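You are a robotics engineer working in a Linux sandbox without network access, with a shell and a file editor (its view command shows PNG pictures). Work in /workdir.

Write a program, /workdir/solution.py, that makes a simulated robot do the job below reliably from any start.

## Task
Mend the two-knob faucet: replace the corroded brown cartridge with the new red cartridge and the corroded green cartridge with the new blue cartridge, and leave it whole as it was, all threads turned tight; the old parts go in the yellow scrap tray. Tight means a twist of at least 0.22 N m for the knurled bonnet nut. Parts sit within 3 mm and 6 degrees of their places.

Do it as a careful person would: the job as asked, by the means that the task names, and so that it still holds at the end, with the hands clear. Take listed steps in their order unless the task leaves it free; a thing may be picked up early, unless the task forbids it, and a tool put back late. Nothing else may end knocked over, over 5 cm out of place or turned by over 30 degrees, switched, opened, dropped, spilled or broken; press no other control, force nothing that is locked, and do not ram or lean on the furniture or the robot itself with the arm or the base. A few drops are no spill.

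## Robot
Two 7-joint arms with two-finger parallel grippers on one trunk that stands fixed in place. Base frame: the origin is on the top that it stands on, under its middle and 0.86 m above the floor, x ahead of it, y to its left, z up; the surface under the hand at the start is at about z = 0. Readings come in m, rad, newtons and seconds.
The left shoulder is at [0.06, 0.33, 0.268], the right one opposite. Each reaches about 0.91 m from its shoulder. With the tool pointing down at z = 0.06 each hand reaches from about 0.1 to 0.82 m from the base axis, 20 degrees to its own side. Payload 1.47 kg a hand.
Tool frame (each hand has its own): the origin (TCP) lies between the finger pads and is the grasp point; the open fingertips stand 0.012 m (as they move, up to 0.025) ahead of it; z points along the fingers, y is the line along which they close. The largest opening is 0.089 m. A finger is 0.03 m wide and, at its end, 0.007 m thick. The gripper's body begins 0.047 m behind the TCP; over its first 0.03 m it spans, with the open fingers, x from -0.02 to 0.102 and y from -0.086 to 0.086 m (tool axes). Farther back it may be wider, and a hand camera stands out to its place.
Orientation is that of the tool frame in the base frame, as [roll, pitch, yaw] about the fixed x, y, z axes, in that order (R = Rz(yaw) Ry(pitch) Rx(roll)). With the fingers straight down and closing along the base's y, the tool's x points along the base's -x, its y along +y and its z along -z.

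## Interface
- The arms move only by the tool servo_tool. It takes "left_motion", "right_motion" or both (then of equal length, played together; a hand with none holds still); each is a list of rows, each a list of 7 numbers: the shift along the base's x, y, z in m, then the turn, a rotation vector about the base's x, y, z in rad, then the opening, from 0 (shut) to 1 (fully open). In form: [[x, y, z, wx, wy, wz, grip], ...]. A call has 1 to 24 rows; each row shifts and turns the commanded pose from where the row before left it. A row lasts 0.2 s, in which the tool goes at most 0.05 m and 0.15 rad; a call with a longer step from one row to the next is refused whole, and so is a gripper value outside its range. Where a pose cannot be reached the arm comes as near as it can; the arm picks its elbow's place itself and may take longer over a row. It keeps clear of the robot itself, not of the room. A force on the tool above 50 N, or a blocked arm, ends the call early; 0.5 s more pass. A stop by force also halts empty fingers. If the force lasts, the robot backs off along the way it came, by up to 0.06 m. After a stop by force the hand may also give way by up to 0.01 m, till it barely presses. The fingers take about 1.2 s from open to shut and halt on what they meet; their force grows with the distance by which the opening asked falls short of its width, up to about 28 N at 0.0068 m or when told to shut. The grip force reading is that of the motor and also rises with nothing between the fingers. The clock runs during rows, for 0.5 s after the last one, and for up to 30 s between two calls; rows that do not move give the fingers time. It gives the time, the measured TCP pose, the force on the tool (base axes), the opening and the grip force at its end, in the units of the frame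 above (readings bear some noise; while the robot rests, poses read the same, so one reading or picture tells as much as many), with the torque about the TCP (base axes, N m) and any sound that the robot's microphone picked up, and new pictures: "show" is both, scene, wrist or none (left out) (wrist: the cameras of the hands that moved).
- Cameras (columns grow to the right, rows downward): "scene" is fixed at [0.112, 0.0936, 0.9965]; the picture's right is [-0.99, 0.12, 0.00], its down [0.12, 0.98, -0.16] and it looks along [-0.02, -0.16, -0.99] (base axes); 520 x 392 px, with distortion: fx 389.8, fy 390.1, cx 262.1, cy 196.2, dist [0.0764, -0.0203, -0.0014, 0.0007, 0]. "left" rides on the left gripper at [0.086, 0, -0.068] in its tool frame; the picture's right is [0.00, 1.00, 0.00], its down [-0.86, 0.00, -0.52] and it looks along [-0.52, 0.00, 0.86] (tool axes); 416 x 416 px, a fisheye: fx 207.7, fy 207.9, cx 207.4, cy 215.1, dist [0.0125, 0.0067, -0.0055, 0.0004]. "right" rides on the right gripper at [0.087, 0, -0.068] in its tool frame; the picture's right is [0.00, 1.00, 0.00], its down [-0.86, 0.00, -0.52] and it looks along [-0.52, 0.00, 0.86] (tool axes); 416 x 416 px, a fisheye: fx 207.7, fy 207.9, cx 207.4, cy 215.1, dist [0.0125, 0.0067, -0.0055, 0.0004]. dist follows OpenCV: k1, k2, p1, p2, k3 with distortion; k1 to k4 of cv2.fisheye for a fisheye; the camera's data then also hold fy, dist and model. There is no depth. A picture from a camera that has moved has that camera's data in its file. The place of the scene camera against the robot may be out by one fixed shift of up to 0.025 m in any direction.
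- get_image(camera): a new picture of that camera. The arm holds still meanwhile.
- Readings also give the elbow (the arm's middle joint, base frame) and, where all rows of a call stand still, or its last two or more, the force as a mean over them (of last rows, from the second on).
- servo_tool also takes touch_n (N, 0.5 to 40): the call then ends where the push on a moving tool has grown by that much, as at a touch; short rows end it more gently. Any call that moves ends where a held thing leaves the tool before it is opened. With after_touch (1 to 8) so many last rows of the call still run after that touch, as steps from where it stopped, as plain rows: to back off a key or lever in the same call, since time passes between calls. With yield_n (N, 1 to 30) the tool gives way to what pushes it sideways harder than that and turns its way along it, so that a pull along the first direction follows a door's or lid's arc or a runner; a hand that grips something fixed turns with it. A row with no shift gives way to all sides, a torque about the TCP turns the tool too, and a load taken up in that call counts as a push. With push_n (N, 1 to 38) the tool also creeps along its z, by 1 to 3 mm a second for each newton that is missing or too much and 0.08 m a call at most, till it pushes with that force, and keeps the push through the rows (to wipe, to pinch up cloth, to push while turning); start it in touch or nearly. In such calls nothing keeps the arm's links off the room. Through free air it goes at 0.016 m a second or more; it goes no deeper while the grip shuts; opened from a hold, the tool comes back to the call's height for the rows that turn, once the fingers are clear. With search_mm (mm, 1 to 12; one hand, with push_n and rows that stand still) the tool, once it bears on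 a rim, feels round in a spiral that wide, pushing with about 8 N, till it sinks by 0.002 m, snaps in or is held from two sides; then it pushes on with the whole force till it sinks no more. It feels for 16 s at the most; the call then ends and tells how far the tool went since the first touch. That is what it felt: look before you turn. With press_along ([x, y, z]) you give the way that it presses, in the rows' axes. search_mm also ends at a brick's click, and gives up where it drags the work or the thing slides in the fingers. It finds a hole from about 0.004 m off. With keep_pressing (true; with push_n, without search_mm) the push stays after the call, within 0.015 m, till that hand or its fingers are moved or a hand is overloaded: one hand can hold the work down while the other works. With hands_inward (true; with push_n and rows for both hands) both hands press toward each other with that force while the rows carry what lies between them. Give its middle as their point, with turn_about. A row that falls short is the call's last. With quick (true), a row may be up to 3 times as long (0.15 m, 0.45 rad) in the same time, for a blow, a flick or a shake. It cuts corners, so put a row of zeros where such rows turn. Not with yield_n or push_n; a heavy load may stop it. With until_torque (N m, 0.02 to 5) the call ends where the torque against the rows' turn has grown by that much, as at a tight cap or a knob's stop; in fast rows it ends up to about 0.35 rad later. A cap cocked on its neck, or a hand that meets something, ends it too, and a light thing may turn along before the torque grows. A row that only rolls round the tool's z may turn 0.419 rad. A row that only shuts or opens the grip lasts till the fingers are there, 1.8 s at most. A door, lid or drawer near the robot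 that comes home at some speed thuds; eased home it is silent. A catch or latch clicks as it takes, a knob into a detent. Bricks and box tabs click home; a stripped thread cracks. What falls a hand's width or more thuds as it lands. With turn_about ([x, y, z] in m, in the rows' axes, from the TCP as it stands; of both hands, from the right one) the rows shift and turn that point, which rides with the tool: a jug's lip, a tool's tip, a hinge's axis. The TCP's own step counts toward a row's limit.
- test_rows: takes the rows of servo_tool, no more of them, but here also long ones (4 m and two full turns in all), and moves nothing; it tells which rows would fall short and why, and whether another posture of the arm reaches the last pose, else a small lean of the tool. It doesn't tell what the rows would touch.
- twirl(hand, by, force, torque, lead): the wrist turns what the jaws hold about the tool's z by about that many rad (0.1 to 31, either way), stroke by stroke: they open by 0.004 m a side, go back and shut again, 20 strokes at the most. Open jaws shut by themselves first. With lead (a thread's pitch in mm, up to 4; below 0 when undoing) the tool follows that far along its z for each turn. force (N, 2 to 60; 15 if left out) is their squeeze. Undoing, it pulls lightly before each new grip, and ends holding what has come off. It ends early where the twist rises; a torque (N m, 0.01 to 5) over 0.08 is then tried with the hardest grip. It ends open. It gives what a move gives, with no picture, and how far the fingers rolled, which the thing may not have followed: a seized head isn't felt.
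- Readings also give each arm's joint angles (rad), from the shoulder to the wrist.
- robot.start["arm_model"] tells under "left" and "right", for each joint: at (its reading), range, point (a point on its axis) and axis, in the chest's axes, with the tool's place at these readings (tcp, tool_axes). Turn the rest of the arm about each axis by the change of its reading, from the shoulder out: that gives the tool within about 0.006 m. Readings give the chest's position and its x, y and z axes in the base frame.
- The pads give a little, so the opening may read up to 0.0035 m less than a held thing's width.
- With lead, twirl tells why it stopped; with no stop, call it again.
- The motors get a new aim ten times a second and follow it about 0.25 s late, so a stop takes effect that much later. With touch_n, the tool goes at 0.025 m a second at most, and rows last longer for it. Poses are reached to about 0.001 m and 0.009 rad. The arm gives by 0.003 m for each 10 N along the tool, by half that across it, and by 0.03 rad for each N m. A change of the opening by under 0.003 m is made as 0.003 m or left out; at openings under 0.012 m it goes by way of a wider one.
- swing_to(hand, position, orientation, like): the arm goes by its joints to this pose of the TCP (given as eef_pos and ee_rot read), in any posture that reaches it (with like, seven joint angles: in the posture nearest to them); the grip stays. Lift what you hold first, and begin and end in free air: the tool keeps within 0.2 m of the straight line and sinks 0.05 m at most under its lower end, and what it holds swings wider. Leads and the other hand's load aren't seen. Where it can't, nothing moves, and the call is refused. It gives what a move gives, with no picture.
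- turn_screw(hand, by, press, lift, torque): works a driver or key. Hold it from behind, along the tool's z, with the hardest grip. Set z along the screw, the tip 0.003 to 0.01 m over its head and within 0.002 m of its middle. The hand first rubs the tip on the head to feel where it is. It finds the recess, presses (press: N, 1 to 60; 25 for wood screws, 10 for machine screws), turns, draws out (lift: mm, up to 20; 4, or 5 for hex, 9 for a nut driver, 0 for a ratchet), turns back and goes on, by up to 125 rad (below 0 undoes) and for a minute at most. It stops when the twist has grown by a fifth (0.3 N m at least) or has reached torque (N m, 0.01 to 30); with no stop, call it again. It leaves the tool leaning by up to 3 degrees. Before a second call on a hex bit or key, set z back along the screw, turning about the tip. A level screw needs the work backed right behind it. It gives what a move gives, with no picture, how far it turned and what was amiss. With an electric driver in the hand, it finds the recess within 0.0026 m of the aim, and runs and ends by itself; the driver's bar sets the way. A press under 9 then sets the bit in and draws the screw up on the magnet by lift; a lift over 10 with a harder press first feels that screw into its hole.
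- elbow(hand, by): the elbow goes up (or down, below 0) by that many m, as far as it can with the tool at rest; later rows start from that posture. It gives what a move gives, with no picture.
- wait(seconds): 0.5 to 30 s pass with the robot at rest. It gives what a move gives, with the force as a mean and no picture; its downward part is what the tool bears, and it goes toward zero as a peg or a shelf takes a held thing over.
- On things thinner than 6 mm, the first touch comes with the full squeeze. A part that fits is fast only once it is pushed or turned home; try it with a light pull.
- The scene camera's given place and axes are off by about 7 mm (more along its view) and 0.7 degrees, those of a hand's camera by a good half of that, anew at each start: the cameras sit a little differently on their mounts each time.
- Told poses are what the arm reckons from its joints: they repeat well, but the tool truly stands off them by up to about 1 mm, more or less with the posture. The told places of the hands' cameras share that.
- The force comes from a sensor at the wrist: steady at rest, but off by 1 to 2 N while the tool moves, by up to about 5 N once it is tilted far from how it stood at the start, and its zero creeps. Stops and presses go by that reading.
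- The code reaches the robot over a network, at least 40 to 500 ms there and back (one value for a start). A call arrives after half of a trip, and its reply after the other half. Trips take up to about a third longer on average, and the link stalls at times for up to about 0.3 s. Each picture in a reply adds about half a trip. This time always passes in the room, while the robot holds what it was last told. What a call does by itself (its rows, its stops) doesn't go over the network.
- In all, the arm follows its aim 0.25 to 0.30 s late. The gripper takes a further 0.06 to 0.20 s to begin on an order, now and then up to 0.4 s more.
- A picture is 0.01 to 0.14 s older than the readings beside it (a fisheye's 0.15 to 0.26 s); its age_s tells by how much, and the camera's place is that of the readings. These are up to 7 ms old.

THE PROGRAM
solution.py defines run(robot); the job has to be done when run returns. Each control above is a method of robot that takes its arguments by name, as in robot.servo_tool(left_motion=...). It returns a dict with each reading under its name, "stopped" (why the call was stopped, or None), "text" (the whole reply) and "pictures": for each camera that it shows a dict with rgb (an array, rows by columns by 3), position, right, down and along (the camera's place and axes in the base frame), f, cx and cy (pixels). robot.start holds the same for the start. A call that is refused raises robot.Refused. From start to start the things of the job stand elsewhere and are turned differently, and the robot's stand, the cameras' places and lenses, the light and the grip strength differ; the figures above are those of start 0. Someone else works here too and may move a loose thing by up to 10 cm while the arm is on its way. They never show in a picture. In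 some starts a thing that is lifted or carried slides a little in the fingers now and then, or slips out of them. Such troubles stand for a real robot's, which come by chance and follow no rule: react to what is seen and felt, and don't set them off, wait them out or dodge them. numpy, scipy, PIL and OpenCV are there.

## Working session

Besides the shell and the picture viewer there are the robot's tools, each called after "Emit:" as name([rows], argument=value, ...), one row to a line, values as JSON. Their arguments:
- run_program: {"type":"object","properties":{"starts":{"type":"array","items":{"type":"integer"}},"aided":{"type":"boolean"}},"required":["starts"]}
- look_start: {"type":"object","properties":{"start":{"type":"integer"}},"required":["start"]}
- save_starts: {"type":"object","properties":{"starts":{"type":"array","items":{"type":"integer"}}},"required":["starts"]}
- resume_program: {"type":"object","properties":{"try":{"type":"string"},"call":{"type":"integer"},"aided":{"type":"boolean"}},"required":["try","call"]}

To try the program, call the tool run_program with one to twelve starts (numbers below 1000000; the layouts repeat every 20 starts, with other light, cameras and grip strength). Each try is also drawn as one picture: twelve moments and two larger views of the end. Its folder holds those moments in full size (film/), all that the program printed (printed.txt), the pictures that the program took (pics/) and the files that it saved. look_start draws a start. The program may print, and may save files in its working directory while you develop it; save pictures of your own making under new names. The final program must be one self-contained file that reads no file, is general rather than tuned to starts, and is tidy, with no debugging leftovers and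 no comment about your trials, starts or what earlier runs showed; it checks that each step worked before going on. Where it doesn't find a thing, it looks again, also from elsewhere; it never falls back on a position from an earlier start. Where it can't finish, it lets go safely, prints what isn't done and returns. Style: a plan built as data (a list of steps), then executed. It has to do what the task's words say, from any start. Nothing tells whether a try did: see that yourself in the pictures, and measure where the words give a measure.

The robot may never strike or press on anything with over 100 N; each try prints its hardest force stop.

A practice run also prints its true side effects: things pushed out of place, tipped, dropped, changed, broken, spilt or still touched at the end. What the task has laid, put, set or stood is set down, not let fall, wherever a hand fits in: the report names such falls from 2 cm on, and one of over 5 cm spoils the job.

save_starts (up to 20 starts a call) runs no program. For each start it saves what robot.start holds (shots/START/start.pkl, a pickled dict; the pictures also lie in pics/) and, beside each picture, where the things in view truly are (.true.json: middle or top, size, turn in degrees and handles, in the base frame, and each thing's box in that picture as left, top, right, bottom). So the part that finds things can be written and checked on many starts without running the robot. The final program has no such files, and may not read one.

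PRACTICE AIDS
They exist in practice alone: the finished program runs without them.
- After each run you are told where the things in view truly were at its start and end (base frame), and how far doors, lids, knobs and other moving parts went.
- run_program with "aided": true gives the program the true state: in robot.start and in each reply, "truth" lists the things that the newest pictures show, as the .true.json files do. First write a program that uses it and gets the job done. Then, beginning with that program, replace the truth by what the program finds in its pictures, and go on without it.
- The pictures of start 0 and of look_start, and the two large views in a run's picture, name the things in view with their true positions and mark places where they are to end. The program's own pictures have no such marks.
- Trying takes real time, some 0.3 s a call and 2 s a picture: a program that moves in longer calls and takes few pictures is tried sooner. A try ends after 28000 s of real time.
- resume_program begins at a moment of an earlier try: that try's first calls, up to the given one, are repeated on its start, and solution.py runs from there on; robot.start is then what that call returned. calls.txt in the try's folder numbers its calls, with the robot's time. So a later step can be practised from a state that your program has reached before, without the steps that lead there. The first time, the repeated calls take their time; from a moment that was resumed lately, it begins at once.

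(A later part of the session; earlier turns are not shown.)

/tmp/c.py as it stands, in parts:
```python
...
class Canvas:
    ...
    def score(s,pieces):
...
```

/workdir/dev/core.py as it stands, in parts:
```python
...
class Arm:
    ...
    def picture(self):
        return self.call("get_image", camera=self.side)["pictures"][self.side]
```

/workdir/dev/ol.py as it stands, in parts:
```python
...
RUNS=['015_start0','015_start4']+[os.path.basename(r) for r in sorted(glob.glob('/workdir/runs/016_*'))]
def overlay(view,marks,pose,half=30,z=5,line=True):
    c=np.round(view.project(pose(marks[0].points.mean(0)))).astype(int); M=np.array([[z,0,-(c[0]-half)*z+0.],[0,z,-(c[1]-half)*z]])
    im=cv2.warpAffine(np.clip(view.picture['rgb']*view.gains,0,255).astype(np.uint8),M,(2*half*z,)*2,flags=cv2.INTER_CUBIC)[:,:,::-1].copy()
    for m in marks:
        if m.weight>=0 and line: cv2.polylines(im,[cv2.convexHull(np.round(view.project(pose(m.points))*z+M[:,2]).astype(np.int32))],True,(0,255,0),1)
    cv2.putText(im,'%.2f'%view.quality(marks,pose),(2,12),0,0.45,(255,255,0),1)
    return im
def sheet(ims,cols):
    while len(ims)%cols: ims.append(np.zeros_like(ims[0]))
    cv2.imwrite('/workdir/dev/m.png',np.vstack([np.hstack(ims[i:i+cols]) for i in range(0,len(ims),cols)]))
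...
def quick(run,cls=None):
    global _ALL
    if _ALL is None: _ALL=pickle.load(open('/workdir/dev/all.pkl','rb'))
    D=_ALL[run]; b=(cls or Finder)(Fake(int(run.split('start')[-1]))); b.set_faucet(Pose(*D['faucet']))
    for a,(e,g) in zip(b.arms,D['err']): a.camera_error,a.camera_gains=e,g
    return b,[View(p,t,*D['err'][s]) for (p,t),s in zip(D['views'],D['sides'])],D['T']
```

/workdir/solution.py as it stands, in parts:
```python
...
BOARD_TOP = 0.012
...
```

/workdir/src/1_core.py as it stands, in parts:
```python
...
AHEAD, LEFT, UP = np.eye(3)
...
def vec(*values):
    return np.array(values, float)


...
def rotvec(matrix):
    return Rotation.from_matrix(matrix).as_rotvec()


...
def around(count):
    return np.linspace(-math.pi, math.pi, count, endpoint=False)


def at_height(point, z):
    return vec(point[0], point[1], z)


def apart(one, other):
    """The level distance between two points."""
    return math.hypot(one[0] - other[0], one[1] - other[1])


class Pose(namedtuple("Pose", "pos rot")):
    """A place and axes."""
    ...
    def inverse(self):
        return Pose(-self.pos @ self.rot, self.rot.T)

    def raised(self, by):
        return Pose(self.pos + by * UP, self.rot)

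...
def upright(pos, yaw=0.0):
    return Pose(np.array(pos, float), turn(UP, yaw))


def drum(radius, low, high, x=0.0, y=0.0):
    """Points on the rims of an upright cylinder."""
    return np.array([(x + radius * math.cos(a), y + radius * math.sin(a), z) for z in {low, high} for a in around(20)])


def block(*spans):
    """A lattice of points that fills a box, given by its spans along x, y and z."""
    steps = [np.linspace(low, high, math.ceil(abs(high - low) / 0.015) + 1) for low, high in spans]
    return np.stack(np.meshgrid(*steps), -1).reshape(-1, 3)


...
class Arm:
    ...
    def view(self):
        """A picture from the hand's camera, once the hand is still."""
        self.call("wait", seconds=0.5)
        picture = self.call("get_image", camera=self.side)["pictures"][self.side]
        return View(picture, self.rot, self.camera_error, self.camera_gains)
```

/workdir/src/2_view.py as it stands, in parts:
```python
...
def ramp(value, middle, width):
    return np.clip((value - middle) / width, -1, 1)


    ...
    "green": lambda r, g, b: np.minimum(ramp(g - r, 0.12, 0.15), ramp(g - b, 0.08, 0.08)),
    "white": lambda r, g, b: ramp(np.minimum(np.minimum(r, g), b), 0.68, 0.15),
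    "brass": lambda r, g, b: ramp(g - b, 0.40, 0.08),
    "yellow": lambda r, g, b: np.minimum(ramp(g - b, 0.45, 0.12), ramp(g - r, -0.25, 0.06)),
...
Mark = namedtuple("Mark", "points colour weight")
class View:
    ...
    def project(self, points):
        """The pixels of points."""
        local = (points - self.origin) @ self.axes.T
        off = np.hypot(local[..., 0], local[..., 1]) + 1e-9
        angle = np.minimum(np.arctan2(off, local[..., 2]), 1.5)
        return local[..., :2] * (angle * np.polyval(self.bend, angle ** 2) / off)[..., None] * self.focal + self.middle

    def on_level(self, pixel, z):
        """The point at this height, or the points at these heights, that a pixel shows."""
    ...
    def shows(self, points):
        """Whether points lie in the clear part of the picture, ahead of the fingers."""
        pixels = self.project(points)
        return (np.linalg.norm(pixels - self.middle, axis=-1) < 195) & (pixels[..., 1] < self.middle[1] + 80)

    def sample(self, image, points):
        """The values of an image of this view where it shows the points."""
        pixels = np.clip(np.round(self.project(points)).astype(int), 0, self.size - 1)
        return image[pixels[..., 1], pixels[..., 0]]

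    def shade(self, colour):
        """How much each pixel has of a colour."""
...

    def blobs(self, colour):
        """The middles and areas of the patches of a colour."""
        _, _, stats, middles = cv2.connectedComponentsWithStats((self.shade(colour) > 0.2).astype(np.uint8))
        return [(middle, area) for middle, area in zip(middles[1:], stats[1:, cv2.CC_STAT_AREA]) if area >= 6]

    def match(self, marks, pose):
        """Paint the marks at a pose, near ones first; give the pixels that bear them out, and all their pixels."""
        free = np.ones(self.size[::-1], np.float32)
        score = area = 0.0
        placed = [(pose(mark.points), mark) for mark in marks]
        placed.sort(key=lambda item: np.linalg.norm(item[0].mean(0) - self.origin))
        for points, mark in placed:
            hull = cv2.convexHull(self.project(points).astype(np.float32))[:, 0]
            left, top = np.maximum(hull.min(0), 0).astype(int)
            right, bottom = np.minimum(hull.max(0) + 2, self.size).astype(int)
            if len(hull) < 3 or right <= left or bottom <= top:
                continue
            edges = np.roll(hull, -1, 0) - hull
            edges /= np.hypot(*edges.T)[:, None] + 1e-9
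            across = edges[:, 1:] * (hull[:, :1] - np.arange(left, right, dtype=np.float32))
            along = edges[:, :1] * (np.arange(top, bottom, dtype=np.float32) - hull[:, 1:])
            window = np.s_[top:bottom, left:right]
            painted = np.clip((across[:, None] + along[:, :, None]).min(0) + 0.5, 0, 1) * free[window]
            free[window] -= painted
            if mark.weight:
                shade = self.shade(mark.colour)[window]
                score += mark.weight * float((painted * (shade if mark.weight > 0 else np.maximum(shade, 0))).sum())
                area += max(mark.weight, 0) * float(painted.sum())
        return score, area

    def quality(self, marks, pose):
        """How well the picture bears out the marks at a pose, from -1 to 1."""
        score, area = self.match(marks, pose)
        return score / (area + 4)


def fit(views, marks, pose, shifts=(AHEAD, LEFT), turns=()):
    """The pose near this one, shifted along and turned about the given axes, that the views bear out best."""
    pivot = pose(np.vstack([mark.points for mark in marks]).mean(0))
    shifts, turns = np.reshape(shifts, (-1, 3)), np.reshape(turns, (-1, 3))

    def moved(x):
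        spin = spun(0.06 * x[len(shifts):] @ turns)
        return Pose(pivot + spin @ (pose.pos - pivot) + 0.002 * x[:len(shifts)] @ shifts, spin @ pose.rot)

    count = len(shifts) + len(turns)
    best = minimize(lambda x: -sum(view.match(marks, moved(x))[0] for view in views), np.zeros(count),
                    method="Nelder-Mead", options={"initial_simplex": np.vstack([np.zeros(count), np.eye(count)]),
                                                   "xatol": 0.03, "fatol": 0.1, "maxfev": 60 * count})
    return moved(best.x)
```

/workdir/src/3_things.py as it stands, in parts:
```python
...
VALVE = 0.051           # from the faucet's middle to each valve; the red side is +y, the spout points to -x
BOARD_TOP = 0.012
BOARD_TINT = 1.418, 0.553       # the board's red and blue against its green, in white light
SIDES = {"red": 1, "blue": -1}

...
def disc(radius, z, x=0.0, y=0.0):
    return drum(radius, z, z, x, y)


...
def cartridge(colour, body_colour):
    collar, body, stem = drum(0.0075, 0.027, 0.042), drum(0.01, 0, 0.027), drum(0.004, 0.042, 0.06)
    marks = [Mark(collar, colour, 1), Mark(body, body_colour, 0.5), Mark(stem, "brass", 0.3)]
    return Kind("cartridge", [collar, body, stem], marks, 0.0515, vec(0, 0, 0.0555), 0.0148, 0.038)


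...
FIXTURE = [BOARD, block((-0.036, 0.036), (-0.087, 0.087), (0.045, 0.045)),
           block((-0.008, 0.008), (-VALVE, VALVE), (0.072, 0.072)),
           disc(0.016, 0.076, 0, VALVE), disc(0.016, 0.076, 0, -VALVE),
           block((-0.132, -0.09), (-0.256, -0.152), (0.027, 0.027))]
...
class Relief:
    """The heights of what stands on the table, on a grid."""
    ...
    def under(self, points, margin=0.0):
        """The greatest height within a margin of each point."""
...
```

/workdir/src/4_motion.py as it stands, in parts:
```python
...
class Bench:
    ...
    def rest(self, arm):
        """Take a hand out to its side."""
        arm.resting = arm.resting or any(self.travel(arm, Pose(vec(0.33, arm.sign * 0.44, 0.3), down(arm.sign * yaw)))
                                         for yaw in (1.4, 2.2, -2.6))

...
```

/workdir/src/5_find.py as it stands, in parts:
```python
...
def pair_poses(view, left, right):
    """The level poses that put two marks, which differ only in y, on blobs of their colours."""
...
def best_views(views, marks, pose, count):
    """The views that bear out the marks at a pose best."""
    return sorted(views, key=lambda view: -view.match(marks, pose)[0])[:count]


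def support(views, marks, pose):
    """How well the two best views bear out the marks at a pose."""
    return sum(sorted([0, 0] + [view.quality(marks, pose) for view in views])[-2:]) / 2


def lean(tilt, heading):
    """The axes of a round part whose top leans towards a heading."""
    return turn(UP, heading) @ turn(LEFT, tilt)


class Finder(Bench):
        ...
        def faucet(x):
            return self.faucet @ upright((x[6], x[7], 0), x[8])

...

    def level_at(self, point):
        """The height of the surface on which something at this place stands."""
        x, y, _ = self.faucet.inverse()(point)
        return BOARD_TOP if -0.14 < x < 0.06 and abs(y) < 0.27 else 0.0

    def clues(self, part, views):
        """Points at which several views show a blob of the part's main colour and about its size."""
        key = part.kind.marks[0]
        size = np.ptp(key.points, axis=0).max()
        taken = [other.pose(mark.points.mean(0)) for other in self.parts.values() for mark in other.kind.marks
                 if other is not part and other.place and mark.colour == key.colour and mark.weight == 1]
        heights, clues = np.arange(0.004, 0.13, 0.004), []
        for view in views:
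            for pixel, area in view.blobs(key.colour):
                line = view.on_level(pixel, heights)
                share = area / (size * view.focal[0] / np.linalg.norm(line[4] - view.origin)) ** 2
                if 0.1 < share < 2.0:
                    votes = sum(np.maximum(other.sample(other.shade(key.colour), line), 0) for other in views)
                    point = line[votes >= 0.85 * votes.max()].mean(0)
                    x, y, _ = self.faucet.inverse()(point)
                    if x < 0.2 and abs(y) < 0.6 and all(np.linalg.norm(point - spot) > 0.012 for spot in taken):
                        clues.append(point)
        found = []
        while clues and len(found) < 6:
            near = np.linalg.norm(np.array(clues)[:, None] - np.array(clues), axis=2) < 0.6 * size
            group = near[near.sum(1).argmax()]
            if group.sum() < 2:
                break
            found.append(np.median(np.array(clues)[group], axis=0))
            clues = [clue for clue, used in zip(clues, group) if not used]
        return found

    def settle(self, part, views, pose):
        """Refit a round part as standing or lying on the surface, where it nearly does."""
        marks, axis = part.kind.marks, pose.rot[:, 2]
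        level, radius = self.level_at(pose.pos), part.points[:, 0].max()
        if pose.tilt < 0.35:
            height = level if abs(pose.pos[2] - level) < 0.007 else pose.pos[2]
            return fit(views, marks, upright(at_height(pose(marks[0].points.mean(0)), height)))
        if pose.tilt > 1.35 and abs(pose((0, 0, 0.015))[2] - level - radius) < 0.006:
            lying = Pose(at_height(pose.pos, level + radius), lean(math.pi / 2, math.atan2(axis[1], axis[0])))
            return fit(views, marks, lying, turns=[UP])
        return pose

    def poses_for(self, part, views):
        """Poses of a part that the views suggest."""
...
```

```bash
cd /workdir; python3 - <<'E'
import re
p='src/2_view.py'; s=open(p).read()
s=s.replace("""        placed.sort(key=lambda item: np.linalg.norm(item[0].mean(0) - self.origin))""","""        placed.sort(key=lambda item: (item[1].weight < 0, np.linalg.norm(item[0].mean(0) - self.origin)))""")
s=s.replace("""    "white": lambda r, g, b: ramp(np.minimum(np.minimum(r, g), b), 0.68, 0.15),
""","""    "white": lambda r, g, b: ramp(np.minimum(np.minimum(r, g), b), 0.62, 0.15).clip(-0.4),
    "stem": lambda r, g, b: np.minimum(ramp(b, 0.3, -0.1), ramp(g, 0.4, 0.1)).clip(-0.4),
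""")
open(p,'w').write(s)
p='src/3_things.py'; s=open(p).read()
s=s.replace("""    collar, body, stem = drum(0.0075, 0.027, 0.042), drum(0.01, 0, 0.027), drum(0.004, 0.042, 0.06)
    marks = [Mark(collar, colour, 1), Mark(body, body_colour, 0.5), Mark(stem, "brass", 0.3)]
""","""    collar, body, stem = drum(0.0068, 0.027, 0.041), drum(0.0103, 0, 0.027), drum(0.0038, 0.041, 0.06)
    marks = [Mark(collar, colour, 1), Mark(body, body_colour, 0.3), Mark(stem, "stem", 0.3),
             Mark(drum(0.016, 0.015, 0.05), colour, -0.5)]
""")
open(p,'w').write(s)
p='src/5_find.py'; s=open(p).read()
s=s.replace("abs(y) < 0.6 and","abs(y) < 0.57 and")
open(p,'w').write(s)
E
cat > /tmp/t3.py <<'E'
exec(open('/workdir/dev/ol.py').read())
for run in RUNS:
    t0=time.time(); b,views,T=quick(run); F=vec(*T['faucet body']['centre'])
    for name,tn,h in (('red cartridge','new red cartridge',0.03),('blue cartridge','new blue cartridge',0.03),('tray','yellow scrap tray',0.011)):
        t0=time.time(); part=b.parts[name]; ps=sorted([(support(views,part.kind.marks,p),i,p) for i,p in enumerate(b.poses_for(part,views))],reverse=True)
        if not ps: print('   ',name,'NONE'); continue
        q,_,p=ps[0]; t=T.get(tn,{'centre':[0,0,0]})
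        print(run[4:],name[:4],'q %.2f'%q,'err',np.round((p((0,0,h))-t['centre'])*1000,1),'tilt %.0f'%math.degrees(p.tilt),t.get('tilt'),'head %.0f'%math.degrees(math.atan2(p.rot[1,2],p.rot[0,2]) if p.tilt>0.1 else rotvec(p.rot)[2]),t.get('yaw'),'others',[round(x[0],2) for x in ps[1:]],round(time.time()-t0,1))
E
time python3 /tmp/t3.py
```

```text
start0 red  q 0.58 err [ 0.5 -2.   0.3] tilt 90 90 head -178 -89.0 others [0.24] 1.6
start0 blue q 0.49 err [ 7.6  0.  -0.6] tilt 98 0 head -176 150.0 others [] 0.8
start0 tray q 0.72 err [ 0.2 -0.   0. ] tilt 0 0 head 0 -90.0 others [] 0.6
start4 red  q 0.68 err [-1.1  0.4  3.2] tilt 48 50 head 0 -87.0 others [0.34] 1.7
start4 blue q 0.63 err [ 2.5 -1.1  0.3] tilt 90 90 head -178 -89.0 others [] 0.7
start4 tray q 0.78 err [0.9 0.2 0. ] tilt 0 0 head 0 -90.0 others [0.14] 0.8
start21 red  q 0.53 err [-0.9 -0.3  0. ] tilt 0 0 head 0 -44.0 others [0.53, 0.4] 1.8
start21 blue q 0.67 err [0.2 0.3 0.3] tilt 90 90 head -180 90.0 others [] 0.7
start21 tray q 0.58 err [2.1 0.4 0. ] tilt 0 0 head -0 -90.0 others [0.5] 0.7
start22 red  q 0.55 err [ 0.7 -0.1 -0. ] tilt 0 0 head 0 151.0 others [0.4] 1.4
start22 blue q 0.46 err [ 0.2 -0.   0. ] tilt 0 0 head 0 102.0 others [] 0.7
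start22 tray q 0.54 err [1.1 0.4 0. ] tilt 0 0 head -97 -7.0 others [] 0.5
start25 red  q 0.73 err [-1.4 -0.8  0.3] tilt 90 90 head -81 8.0 others [0.25] 1.3
start25 blue q 0.62 err [-0.5  0.  -0. ] tilt 0 0 head 0 -144.0 others [] 0.8
start25 tray q 0.61 err [-0.2 -0.   0. ] tilt 0 0 head -85 6.0 others [] 0.7
start27 red  q 0.50 err [ 1.  -0.5  0.3] tilt 90 90 head 178 86.0 others [0.27] 1.4
start27 blue q 0.64 err [-0.4 -0.2  1.4] tilt 50 51 head -1 107.0 others [] 0.5
start27 tray q 0.70 err [0.1 1.2 0. ] tilt 0 0 head 0 -90.0 others [] 0.5
start29 red  q 0.52 err [ 3.5 -6.5 -6.8] tilt 105 0 head 114 24.0 others [0.33, 0.0] 1.8
start29 blue q 0.67 err [2.  0.8 0.3] tilt 90 90 head 177 -94.0 others [] 0.9
start29 tray q 0.58 err [2.2 1.3 0. ] tilt 0 0 head -0 -90.0 others [] 0.7
start32 red  q 0.68 err [ 1.6 -0.3  0.3] tilt 90 90 head 180 89.0 others [0.27] 1.7
start32 blue q 0.55 err [ 0.8 -0.4 -0. ] tilt 0 0 head 0 142.0 others [] 0.8
start32 tray q 0.57 err [1.3 1.4 0. ] tilt 0 0 head 0 -90.0 others [] 0.6
start34 red  q 0.46 err [-13.   -4.4  16.7] tilt 118 0 head -5 24.0 others [0.42] 1.5
start34 blue q 0.64 err [-0.   0.1 -0. ] tilt 0 0 head 0 -36.0 others [] 0.7
start34 tray q 0.63 err [-0.5  0.3  0. ] tilt 0 0 head -80 9.0 others [] 0.7
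start36 red  q 0.54 err [0.6 0.3 0.3] tilt 90 90 head 180 -91.0 others [0.21] 1.6
start36 blue q 0.60 err [ 0.5  0.3 -0. ] tilt 0 0 head 0 -78.0 others [] 0.8
start36 tray q 0.48 err [2.5 0.9 0. ] tilt 0 0 head 0 -90.0 others [] 0.5
start37 red  q 0.57 err [11.3  4.1  1.6] tilt 104 0 head -163 24.0 others [0.31] 1.7
start37 blue q 0.67 err [-0.3  0.6 -0. ] tilt 0 0 head 0 -127.0 others [0.34] 1.2
start37 tray q 0.50 err [2.2 9.4 0. ] tilt 0 0 head -1 -90.0 others [] 0.5
start39 red  q 0.58 err [-0.   0.2 -0. ] tilt 0 0 head 0 150.0 others [0.24] 1.5
start39 blue q 0.46 err [-2.4  3.4 -7.7] tilt 90 0 head -38 -156.0 others [] 0.9
start39 tray q 0.45 err [0.5 1.7 0. ] tilt 0 0 head -0 -90.0 others [] 0.6
real	0m36.577s
user	0m34.831s
sys	0m0.576s
```

```bash
cd /workdir; python3 - <<'E'
p='src/5_find.py'; s=open(p).read()
a=s.index("    def settle(self")
s=s[:a]+'''    def stances(self, part, views, point):
        """The standing, and for a cartridge the leaning and lying, poses of a round part whose main mark is at a point."""
        marks, middle = part.kind.marks, part.kind.marks[0].points.mean(0)
        for tilt in (0, 0.9, math.pi / 2) if part.kind.name == "cartridge" else (0,):
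            rough = [Pose(point - lean(tilt, heading) @ middle, lean(tilt, heading)) for heading in around(12)]
            pose = max(rough, key=lambda pose: score(views, marks, pose)) if tilt else rough[6]
            turns = {0: [], 0.9: [UP, pose.rot[:, 1]]}.get(tilt, [UP])
            pose = fit(views, marks, pose, np.eye(3), turns)
            if abs(pose.tilt - tilt) < 0.55:
                height = self.height_above(part, pose)
                yield pose if abs(height) > 0.008 else fit(views, marks, pose.raised(-height), turns=turns[:1])

    def height_above(self, part, pose):
        """How far a part's lowest point is above the table, the board or the tray's floor."""
        return float(pose(part.points)[:, 2].min() - self.level_at(pose((0, 0, 0.01))))

    def poses_for(self, part, views):
        """Poses of a part that the views suggest."""
        marks = part.kind.marks
        if part.kind.name == "cover":
            rough = [pose for view in views for pair in (marks[:2], marks[2:]) for level in (0.0, BOARD_TOP, 0.044)
                     for pose in pair_poses(view, *pair)(level)]
            rough.sort(key=lambda pose: -support(views, marks, pose))
            return [fit(best_views(views, marks, pose, 4), marks, pose, turns=[UP]) for pose in rough[:4]]
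        poses = []
        for point in self.clues(part, views):
            near = [view for view in views if view.shows(point) and view.has(marks[0].colour, point, 0.008)]
            near = sorted(near, key=lambda view: np.linalg.norm(view.origin - point))[:5]
            if len(near) < 2:
                continue
            if part.kind.name == "tray":
                rough = [upright(at_height(point, self.level_at(point)), yaw / 2) for yaw in around(6)]
                pose = max(rough, key=lambda pose: score(near, marks, pose))
                poses.append(fit(near, marks, fit(near, marks, pose, 4 * np.eye(3)[:2], [3 * UP]), turns=[UP]))
            else:
                poses.append(max(self.stances(part, near, point), key=lambda pose: score(near, marks, pose)
                                 * (1 if abs(self.height_above(part, pose)) < 0.002 else 0.6)))
        return poses
'''
s=s.replace('''def support(views, marks, pose):
    """How well the two best views bear out the marks at a pose."""
    return sum(sorted([0, 0] + [view.quality(marks, pose) for view in views])[-2:]) / 2
''','''def support(views, marks, pose):
    """How well the three best views bear out the marks at a pose."""
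    return sum(sorted([0, 0, 0] + [view.quality(marks, pose) for view in views])[-3:]) / 3
''')
open(p,'w').write(s)
p='src/2_view.py'; s=open(p).read()
s=s.replace('''def fit(views,''','''def score(views, marks, pose):
    return sum(view.match(marks, pose)[0] for view in views)


def fit(views,''')
s=s.replace("""lambda x: -sum(view.match(marks, moved(x))[0] for view in views), np.zeros(count),
                    method="Nelder-Mead", options={"initial_simplex": np.vstack([np.zeros(count), np.eye(count)]),
                                                   "xatol": 0.03, "fatol": 0.1, "maxfev": 60 * count})""","""lambda x: -score(views, marks, moved(x)), np.zeros(count), method="Nelder-Mead",
                    options={"initial_simplex": np.vstack([np.zeros(count), np.eye(count)]),
                             "xatol": 0.03, "fatol": 0.1, "maxfev": 60 * count})""")
s=s.replace('''    def blobs(self''','''    def has(self, colour, point, reach):
        """Whether a colour shows within this reach of a point."""
        return self.sample(self.shade(colour), point + reach * block(*[(-0.015, 0.015)] * 3) / 0.015).max() > 0.2

    def blobs(self''')
open(p,'w').write(s)
E
sed -i 's/\[round(x\[0\],2) for x in ps\[1:\]\]/[(round(x[0],2),np.round(b.faucet.inverse()(x[2].pos),2).tolist()) for x in ps[1:]]/' /tmp/t3.py
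time python3 /tmp/t3.py
```

```text
start0 red  q 0.58 err [ 0.5 -2.   0.3] tilt 90 90 head -178 -89.0 others [(0.24, [-0.06, 0.46, 0.0]), (0.1, [0.02, 0.05, 0.03])] 3.6
start0 blue q 0.42 err [-0.3 -0.3  0. ] tilt 0 0 head 0 150.0 others [(0.1, [0.03, 0.07, -0.01])] 2.6
start0 tray q 0.71 err [ 0.2 -0.   0. ] tilt 0 0 head 0 -90.0 others [(0.0, [-0.06, -0.55, -0.0])] 0.7
start4 red  q 0.68 err [-0.4  0.3  1.2] tilt 50 50 head -0 -87.0 others [(0.31, [-0.06, 0.45, 0.01])] 2.4
start4 blue q 0.62 err [ 2.5 -1.1  0.3] tilt 90 90 head -178 -89.0 others [] 1.2
start4 tray q 0.77 err [0.9 0.2 0. ] tilt 0 0 head 0 -90.0 others [(0.19, [-0.06, -0.54, 0.0]), (0.19, [-0.06, -0.54, -0.0])] 0.7
start21 red  q 0.51 err [-0.8 -0.3  0. ] tilt 0 0 head 0 -44.0 others [(0.35, [-0.06, 0.46, 0.01]), (0.18, [0.02, 0.01, 0.02]), (0.01, [0.17, 0.58, 0.04])] 3.5
start21 blue q 0.65 err [0.2 0.3 0.3] tilt 90 90 head -180 90.0 others [] 1.1
start21 tray q 0.56 err [2.1 0.4 0. ] tilt 0 0 head -0 -90.0 others [(0.32, [-0.07, -0.53, 0.0])] 0.8
start22 red  q 0.53 err [ 0.7 -0.6 -0. ] tilt 0 0 head 0 151.0 others [(0.31, [-0.07, 0.46, 0.01])] 2.2
start22 blue q 0.44 err [0.2 0.  0. ] tilt 0 0 head 0 102.0 others [(0.23, [0.01, -0.02, 0.04]), (0.12, [0.02, 0.18, -0.06])] 3.1
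start22 tray q 0.54 err [1.1 0.5 0. ] tilt 0 0 head -97 -7.0 others [] 0.6
start25 red  q 0.71 err [-1.4 -0.8  0.3] tilt 90 90 head -81 8.0 others [(0.19, [-0.07, 0.45, 0.01]), (0.07, [0.02, 0.02, 0.03])] 2.9
start25 blue q 0.60 err [-0.5  0.  -0. ] tilt 0 0 head 0 -144.0 others [(0.15, [0.05, 0.05, -0.06])] 2.3
start25 tray q 0.60 err [-0.2 -0.   0. ] tilt 0 0 head -85 6.0 others [(0.0, [-0.07, -0.54, -0.0])] 0.7
start27 red  q 0.50 err [ 1.  -0.5  0.3] tilt 90 90 head 178 86.0 others [(0.21, [-0.06, 0.46, -0.0])] 2.0
start27 blue q 0.63 err [-0.2 -0.3  0.7] tilt 51 51 head -0 107.0 others [] 1.0
start27 tray q 0.70 err [0.1 1.2 0. ] tilt 0 0 head 0 -90.0 others [] 0.6
start29 red  q 0.55 err [ 1.9  0.4 -0. ] tilt 0 0 head 0 24.0 others [(0.29, [-0.07, 0.46, 0.01]), (0.21, [0.03, 0.05, 0.03]), (0.0, [0.16, 0.6, 0.01])] 4.0
start29 blue q 0.66 err [2.  0.8 0.3] tilt 90 90 head 177 -94.0 others [(0.34, [-0.0, -0.06, 0.02]), (0.16, [0.03, 0.07, -0.02])] 3.1
start29 tray q 0.56 err [2.2 1.3 0. ] tilt 0 0 head -0 -90.0 others [(0.15, [-0.07, -0.53, 0.0])] 0.7
start32 red  q 0.65 err [ 1.6 -0.3  0.3] tilt 90 90 head 180 89.0 others [(0.24, [-0.07, 0.46, 0.01])] 2.4
start32 blue q 0.54 err [ 0.8 -0.4 -0. ] tilt 0 0 head 0 142.0 others [(0.19, [0.01, 0.19, -0.06]), (0.0, [9.21, 21.55, -33.2])] 2.5
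start32 tray q 0.56 err [1.3 1.4 0. ] tilt 0 0 head 0 -90.0 others [(0.19, [-0.06, -0.54, 0.0])] 0.7
start34 red  q 0.44 err [-0.1 -0.  -0. ] tilt 0 0 head 0 24.0 others [(0.35, [-0.07, 0.46, 0.0])] 1.9
start34 blue q 0.62 err [-0.   0.1 -0. ] tilt 0 0 head 0 -36.0 others [(0.13, [0.01, -0.02, 0.04])] 2.1
start34 tray q 0.61 err [-0.5  0.3  0. ] tilt 0 0 head -80 9.0 others [(0.25, [-0.07, -0.54, 0.0])] 0.8
start36 red  q 0.53 err [0.6 0.3 0.3] tilt 90 90 head 180 -91.0 others [(0.18, [-0.06, 0.46, 0.01]), (0.0, [8.69, 0.3, -31.92])] 3.6
start36 blue q 0.58 err [ 0.5  0.3 -0. ] tilt 0 0 head 0 -78.0 others [(0.09, [0.04, 0.04, -0.01])] 2.5
start36 tray q 0.40 err [2.5 1.  0. ] tilt 0 0 head 0 -90.0 others [(0.0, [-0.07, -0.54, 0.0])] 0.9
start37 red  q 0.54 err [ 7.   1.8 -7.7] tilt 90 0 head -168 24.0 others [(0.27, [-0.06, 0.46, 0.01])] 2.4
start37 blue q 0.65 err [-0.3  0.6 -0. ] tilt 0 0 head 0 -127.0 others [(0.12, [0.04, 0.05, -0.02]), (0.0, [6.12, -11.38, -24.02])] 3.4
start37 tray q 0.49 err [1.7 1.5 0. ] tilt 0 0 head -0 -90.0 others [] 0.6
start39 red  q 0.57 err [ 0.   0.2 -0. ] tilt 0 0 head 0 150.0 others [(0.19, [-0.06, 0.46, -0.0])] 2.4
start39 blue q 0.43 err [-2.3  3.6 -7.7] tilt 90 0 head -37 -156.0 others [] 1.5
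start39 tray q 0.42 err [0.5 1.7 0. ] tilt 0 0 head -0 -90.0 others [(0.0, [-0.07, -0.54, 0.0])] 0.7
real	1m9.542s
user	1m6.530s
sys	0m0.784s
```

```bash
cd /workdir; cat > /tmp/t8.py <<'E'
exec(open('/workdir/dev/ol.py').read())
def wood(v):
    rgb=(v.picture['rgb']*v.gains).astype(np.float32); hsv=cv2.cvtColor(rgb/255,cv2.COLOR_RGB2HSV)
    m=(hsv[...,0]>22)&(hsv[...,0]<46)&(hsv[...,1]>0.24)&(hsv[...,1]<0.76)&(hsv[...,2]>0.15)
    return cv2.erode(m.astype(np.uint8),np.ones((3,3),np.uint8))
ims=[]
for run in RUNS:
    b,views,T=quick(run); t0=time.time()
    xs,ys,zs=np.arange(-0.3,0.25,0.01),np.arange(-0.65,0.65,0.01),np.arange(0.005,0.21,0.01)
    P=b.faucet(np.stack(np.meshgrid(xs,ys,zs,indexing='ij'),-1))
    votes=sum((v.sample(wood(v),P)>0)&v.shows(P) for v in views)
    solid=votes<2
    H=np.where(solid,zs,0).max(2)
    im=cv2.applyColorMap((H/0.21*255).astype(np.uint8),cv2.COLORMAP_JET); im[H==0]=0
    im=cv2.resize(im[::-1,::-1],None,fx=4,fy=4,interpolation=cv2.INTER_NEAREST)
    def px(x,y): return (int((0.65-0.005-y)*400),int((0.25-0.005-x)*400))
    cv2.rectangle(im,px(-0.14,-0.27),px(0.06,0.27),(255,255,255),1)
    cv2.putText(im,run[4:],(2,212),0,0.5,(255,255,255),1)
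    ims.append(im); print(round(time.time()-t0,1),end=' ')
sheet(ims,3)
E
python3 /tmp/t8.py
```

```text
0.7 0.6 0.5 0.7 0.5 0.7 0.5 0.5 0.5 0.5 0.7 0.5 
```

View /workdir/dev/m.png

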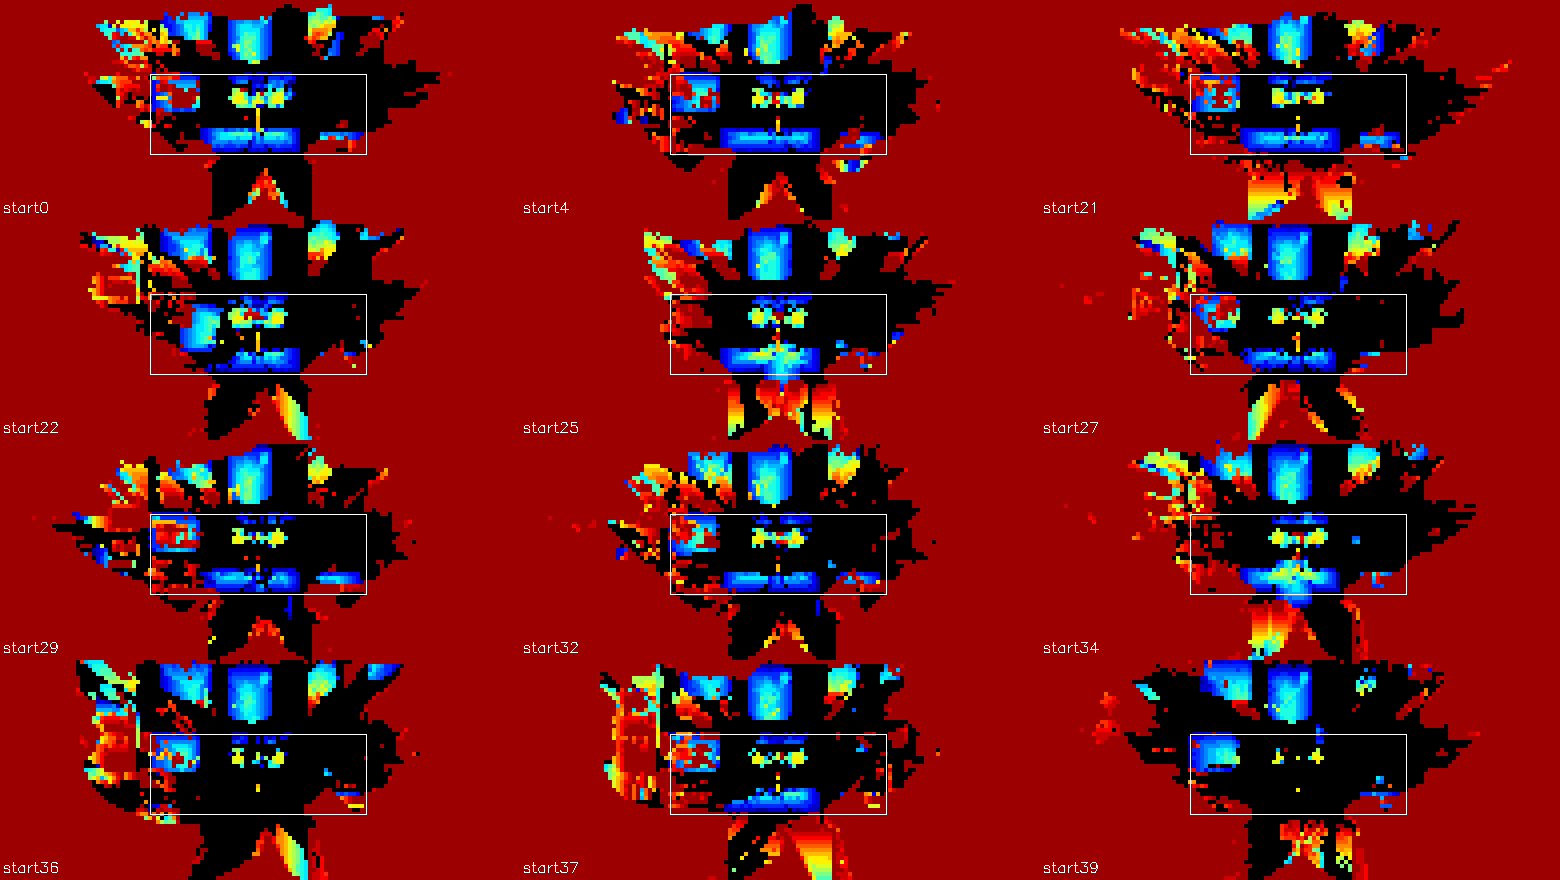

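```bash
cd /workdir; python3 - <<'E'
p='src/5_find.py'; s=open(p).read()
a=s.index("    def level_at(self"); b=s.index("    def clues(self")
s=s[:a]+'''    def levels_at(self, point):
        """The heights of the surfaces on which something at about this place may rest."""
        heights = Relief(list(map(self.faucet, FIXTURE))).under(point + disc(0.015, 0))
        levels = {round(float(z), 3) for z in heights} | ({BOARD_TOP} if heights.any() else set())
        tray = self.parts["tray"]
        if tray.place and np.all(np.abs(tray.pose.inverse()(point)[:2]) < tray.points.max(0)[:2]):
            levels.add(tray.pose.pos[2] + TRAY_FLOOR)
        return levels

'''+s[b:]
a=s.index("    def stances(self"); b=s.index("    def poses_for(self")
s=s[:a]+'''    def stances(self, part, views, point, level):
        """The ways in which a part may rest on a level, with its main mark in the line of sight of a point."""
        marks, middle = part.kind.marks, part.kind.marks[0].points.mean(0)
        pixel = views[0].project(point)
        if part.kind.name == "tray":
            rough = [upright(at_height(point, level), yaw / 2) for yaw in around(6)]
            pose = max(rough, key=lambda pose: score(views, marks, pose))
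            yield fit(views, marks, fit(views, marks, pose, 4 * np.eye(3)[:2], [3 * UP]), turns=[UP])
            return
        for tilt in (0, 0.9, math.pi / 2) if part.kind.name == "cartridge" else (0,):
            rots = [lean(tilt, heading) for heading in around(12)] if tilt else [np.eye(3)]
            rough = [Pose(views[0].on_level(pixel, level - ((part.points - middle) @ rot[2]).min()) - rot @ middle, rot)
                     for rot in rots]
            pose = max(rough, key=lambda pose: score(views, marks, pose))
            if tilt == 0.9:
                pose = fit(views, marks, pose, np.eye(3), [UP, pose.rot[:, 1]])
                pose = pose.raised(level - pose(part.points)[:, 2].min())
            if abs(pose.tilt - tilt) < 0.5:
                yield fit(views, marks, pose, turns=[UP] if tilt else [])

'''+s[b:]
a=s.index("            if len(near) < 2:")
s=s[:a]+'''            if len(near) >= 2:
                stances = [pose for level in self.levels_at(point) for pose in self.stances(part, near, point, level)]
                poses.append(max(stances, key=lambda pose: score(near, marks, pose)))
        return poses
'''
open(p,'w').write(s)
p='src/3_things.py'; s=open(p).read()
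s=s.replace("BOARD_TOP = 0.012\n","BOARD_TOP = 0.012\nTRAY_FLOOR = 0.004\n")
open(p,'w').write(s)
E
time python3 /tmp/t3.py
```

```text
start0 red  q 0.58 err [ 0.5 -2.   0.3] tilt 90 90 head -178 -89.0 others [(0.41, [0.02, 0.05, 0.08]), (0.2, [-0.07, 0.45, 0.01])] 4.9
start0 blue q 0.42 err [-0.3 -0.3  0. ] tilt 0 0 head 0 150.0 others [(0.13, [0.03, 0.03, 0.02])] 4.6
start0 tray q 0.71 err [ 0.2 -0.   0. ] tilt 0 0 head 0 -90.0 others [(0.0, [-0.06, -0.55, -0.0])] 0.7
start4 red  q 0.68 err [-0.4  0.3  1.4] tilt 49 50 head 0 -87.0 others [(0.3, [-0.06, 0.45, 0.01])] 2.1
start4 blue q 0.62 err [ 2.6 -1.1  0.3] tilt 90 90 head -178 -89.0 others [] 1.2
start4 tray q 0.77 err [0.9 0.2 0. ] tilt 0 0 head 0 -90.0 others [(0.19, [-0.06, -0.54, 0.0]), (0.19, [-0.06, -0.54, -0.0])] 0.8
start21 red  q 0.52 err [-0.9 -0.3 -0. ] tilt 0 0 head 0 -44.0 others [(0.35, [-0.06, 0.46, 0.01]), (0.17, [0.02, 0.01, 0.02]), (0.02, [0.19, 0.6, 0.01])] 6.8
start21 blue q 0.65 err [0.2 0.3 0.3] tilt 90 90 head -180 90.0 others [] 1.1
start21 tray q 0.56 err [2.1 0.4 0. ] tilt 0 0 head -0 -90.0 others [(0.32, [-0.07, -0.53, 0.0])] 0.8
start22 red  q 0.53 err [ 0.7 -0.6 -0. ] tilt 0 0 head 0 151.0 others [(0.33, [-0.07, 0.46, 0.01])] 2.7
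start22 blue q 0.44 err [ 0.2  0.  -0. ] tilt 0 0 head 0 102.0 others [(0.24, [0.02, -0.02, 0.02]), (0.0, [-0.01, 0.02, 0.09])] 4.8
start22 tray q 0.54 err [1.1 0.5 0. ] tilt 0 0 head -97 -7.0 others [] 0.6
start25 red  q 0.71 err [-1.4 -0.8  0.3] tilt 90 90 head -81 8.0 others [(0.19, [-0.07, 0.45, 0.01]), (0.14, [0.02, 0.01, 0.06])] 5.3
start25 blue q 0.60 err [-0.5 -0.  -0. ] tilt 0 0 head 0 -144.0 others [(0.01, [-0.03, 0.05, 0.02])] 4.6
start25 tray q 0.60 err [-0.2 -0.   0. ] tilt 0 0 head -85 6.0 others [(0.0, [-0.07, -0.54, -0.0])] 0.6
start27 red  q 0.50 err [ 1.  -0.5  0.3] tilt 90 90 head 178 86.0 others [(0.13, [-0.06, 0.46, 0.01])] 1.8
start27 blue q 0.63 err [-0.3 -0.3  1.1] tilt 50 51 head -0 107.0 others [] 0.8
start27 tray q 0.70 err [0.1 1.2 0. ] tilt 0 0 head 0 -90.0 others [] 0.6
start29 red  q 0.55 err [ 1.9  0.4 -0. ] tilt 0 0 head 0 24.0 others [(0.47, [0.02, 0.05, 0.08]), (0.29, [-0.07, 0.46, 0.01]), (0.0, [0.15, 0.6, 0.01])] 6.3
start29 blue q 0.66 err [2.  0.8 0.3] tilt 90 90 head 177 -94.0 others [(0.3, [0.03, -0.01, 0.02]), (0.03, [-0.02, 0.0, 0.02])] 7.8
start29 tray q 0.56 err [2.2 1.3 0. ] tilt 0 0 head -0 -90.0 others [(0.15, [-0.07, -0.53, 0.0])] 0.7
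start32 red  q 0.65 err [ 1.6 -0.3  0.3] tilt 90 90 head 180 89.0 others [(0.24, [-0.07, 0.46, 0.01])] 2.4
start32 blue q 0.54 err [ 0.8 -0.4 -0. ] tilt 0 0 head 0 142.0 others [(0.08, [0.02, 0.1, 0.02]), (0.0, [-0.01, 0.05, 0.02])] 5.3
start32 tray q 0.56 err [1.3 1.4 0. ] tilt 0 0 head 0 -90.0 others [(0.19, [-0.06, -0.54, 0.0])] 0.8
start34 red  q 0.44 err [-0.1 -0.  -0. ] tilt 0 0 head 0 24.0 others [(0.29, [-0.07, 0.46, 0.01])] 2.7
start34 blue q 0.62 err [-0.   0.1 -0. ] tilt 0 0 head 0 -36.0 others [(0.05, [0.01, -0.03, 0.06])] 3.7
start34 tray q 0.61 err [-0.5  0.3  0. ] tilt 0 0 head -80 9.0 others [(0.25, [-0.07, -0.54, 0.0])] 0.7
start36 red  q 0.53 err [0.6 0.3 0.3] tilt 90 90 head 180 -91.0 others [(0.38, [-0.0, 0.04, 0.08]), (0.18, [-0.06, 0.46, 0.01])] 6.1
start36 blue q 0.58 err [ 0.5  0.3 -0. ] tilt 0 0 head 0 -78.0 others [(0.06, [0.02, 0.03, 0.02])] 5.1
start36 tray q 0.40 err [2.5 1.  0. ] tilt 0 0 head 0 -90.0 others [(0.0, [-0.07, -0.54, 0.0])] 0.8
start37 red  q 0.54 err [ 7.   1.9 -7.7] tilt 90 0 head -168 24.0 others [(0.27, [-0.06, 0.46, 0.01])] 2.8
start37 blue q 0.65 err [-0.3  0.6 -0. ] tilt 0 0 head 0 -127.0 others [(0.12, [0.03, 0.03, 0.02]), (0.0, [0.01, -0.03, 0.02])] 6.8
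start37 tray q 0.49 err [1.7 1.5 0. ] tilt 0 0 head -0 -90.0 others [] 0.6
start39 red  q 0.57 err [ 0.   0.2 -0. ] tilt 0 0 head 0 150.0 others [(0.12, [-0.06, 0.46, 0.01])] 2.3
start39 blue q 0.42 err [-2.5  3.5 -7.7] tilt 90 0 head -33 -156.0 others [] 1.8
start39 tray q 0.42 err [0.5 1.7 0. ] tilt 0 0 head -0 -90.0 others [(0.0, [-0.07, -0.54, 0.0])] 0.7
real	1m42.997s
user	1m40.131s
sys	0m0.623s
```

```bash
cd /workdir; cat > /tmp/t9.py <<'E'
exec(open('/workdir/dev/ol.py').read())
ims=[]
for run,name in (('016_start37','red cartridge'),('016_start39','blue cartridge')):
    b,views,T=quick(run); t=T['new '+name]; part=b.parts[name]; m=part.kind.marks
    p=upright(vec(*t['centre'])-[0,0,0.03])
    pt=min(b.clues(part,views),key=lambda c:apart(c,p.pos)); print(pt,p.pos,b.levels_at(pt))
    near = [view for view in views if view.shows(pt) and view.has(m[0].colour, pt, 0.008)]
    near = sorted(near, key=lambda view: np.linalg.norm(view.origin - pt))[:5]
    st=[q for l in b.levels_at(pt) for q in b.stances(part,near,pt,l)]
    print([(round(q.tilt,2),round(score(near,m,q),1),np.round(q.pos,3)) for q in st],[np.round(v.origin,2) for v in near])
    q=max(st,key=lambda q:score(near,m,q))
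    for pp in (p,q):
        ims+=[overlay(v,m,pp,26,5) for v in near]+[np.zeros((260,260,3),np.uint8)]*(5-len(near))
sheet(ims,5)
E
python3 /tmp/t9.py
```

```text
[ 0.1335 -0.0074  0.028 ] [ 0.134 -0.009  0.   ] {0.0, 0.012}
[(0.0, 347.4, array([ 0.135, -0.008,  0.   ])), (1.57, 161.2, array([ 0.167, -0.006,  0.01 ])), (0.0, 54.4, array([ 0.138, -0.007,  0.012])), (1.57, 420.2, array([ 0.17 , -0.001,  0.022]))] [array([0.2 , 0.02, 0.26]), array([0.2 , 0.02, 0.26]), array([0.2 , 0.12, 0.26]), array([ 0.28, -0.07,  0.26]), array([ 0.28, -0.07,  0.26])]
[ 0.3542 -0.0317  0.03  ] [ 0.356 -0.031  0.   ] {0.012, 0.0}
[(0.0, -63.6, array([ 0.352, -0.035,  0.012])), (1.57, 229.9, array([ 0.328, -0.011,  0.022])), (0.0, 185.4, array([ 0.356, -0.031,  0.   ])), (1.0, 90.2, array([ 0.33 , -0.045,  0.009])), (1.57, 186.3, array([ 0.332, -0.008,  0.01 ]))] [array([ 0.29, -0.12,  0.26]), array([ 0.29, -0.12,  0.27]), array([ 0.2 , -0.04,  0.26]), array([ 0.2 , -0.03,  0.27]), array([0.2 , 0.07, 0.26])]
```

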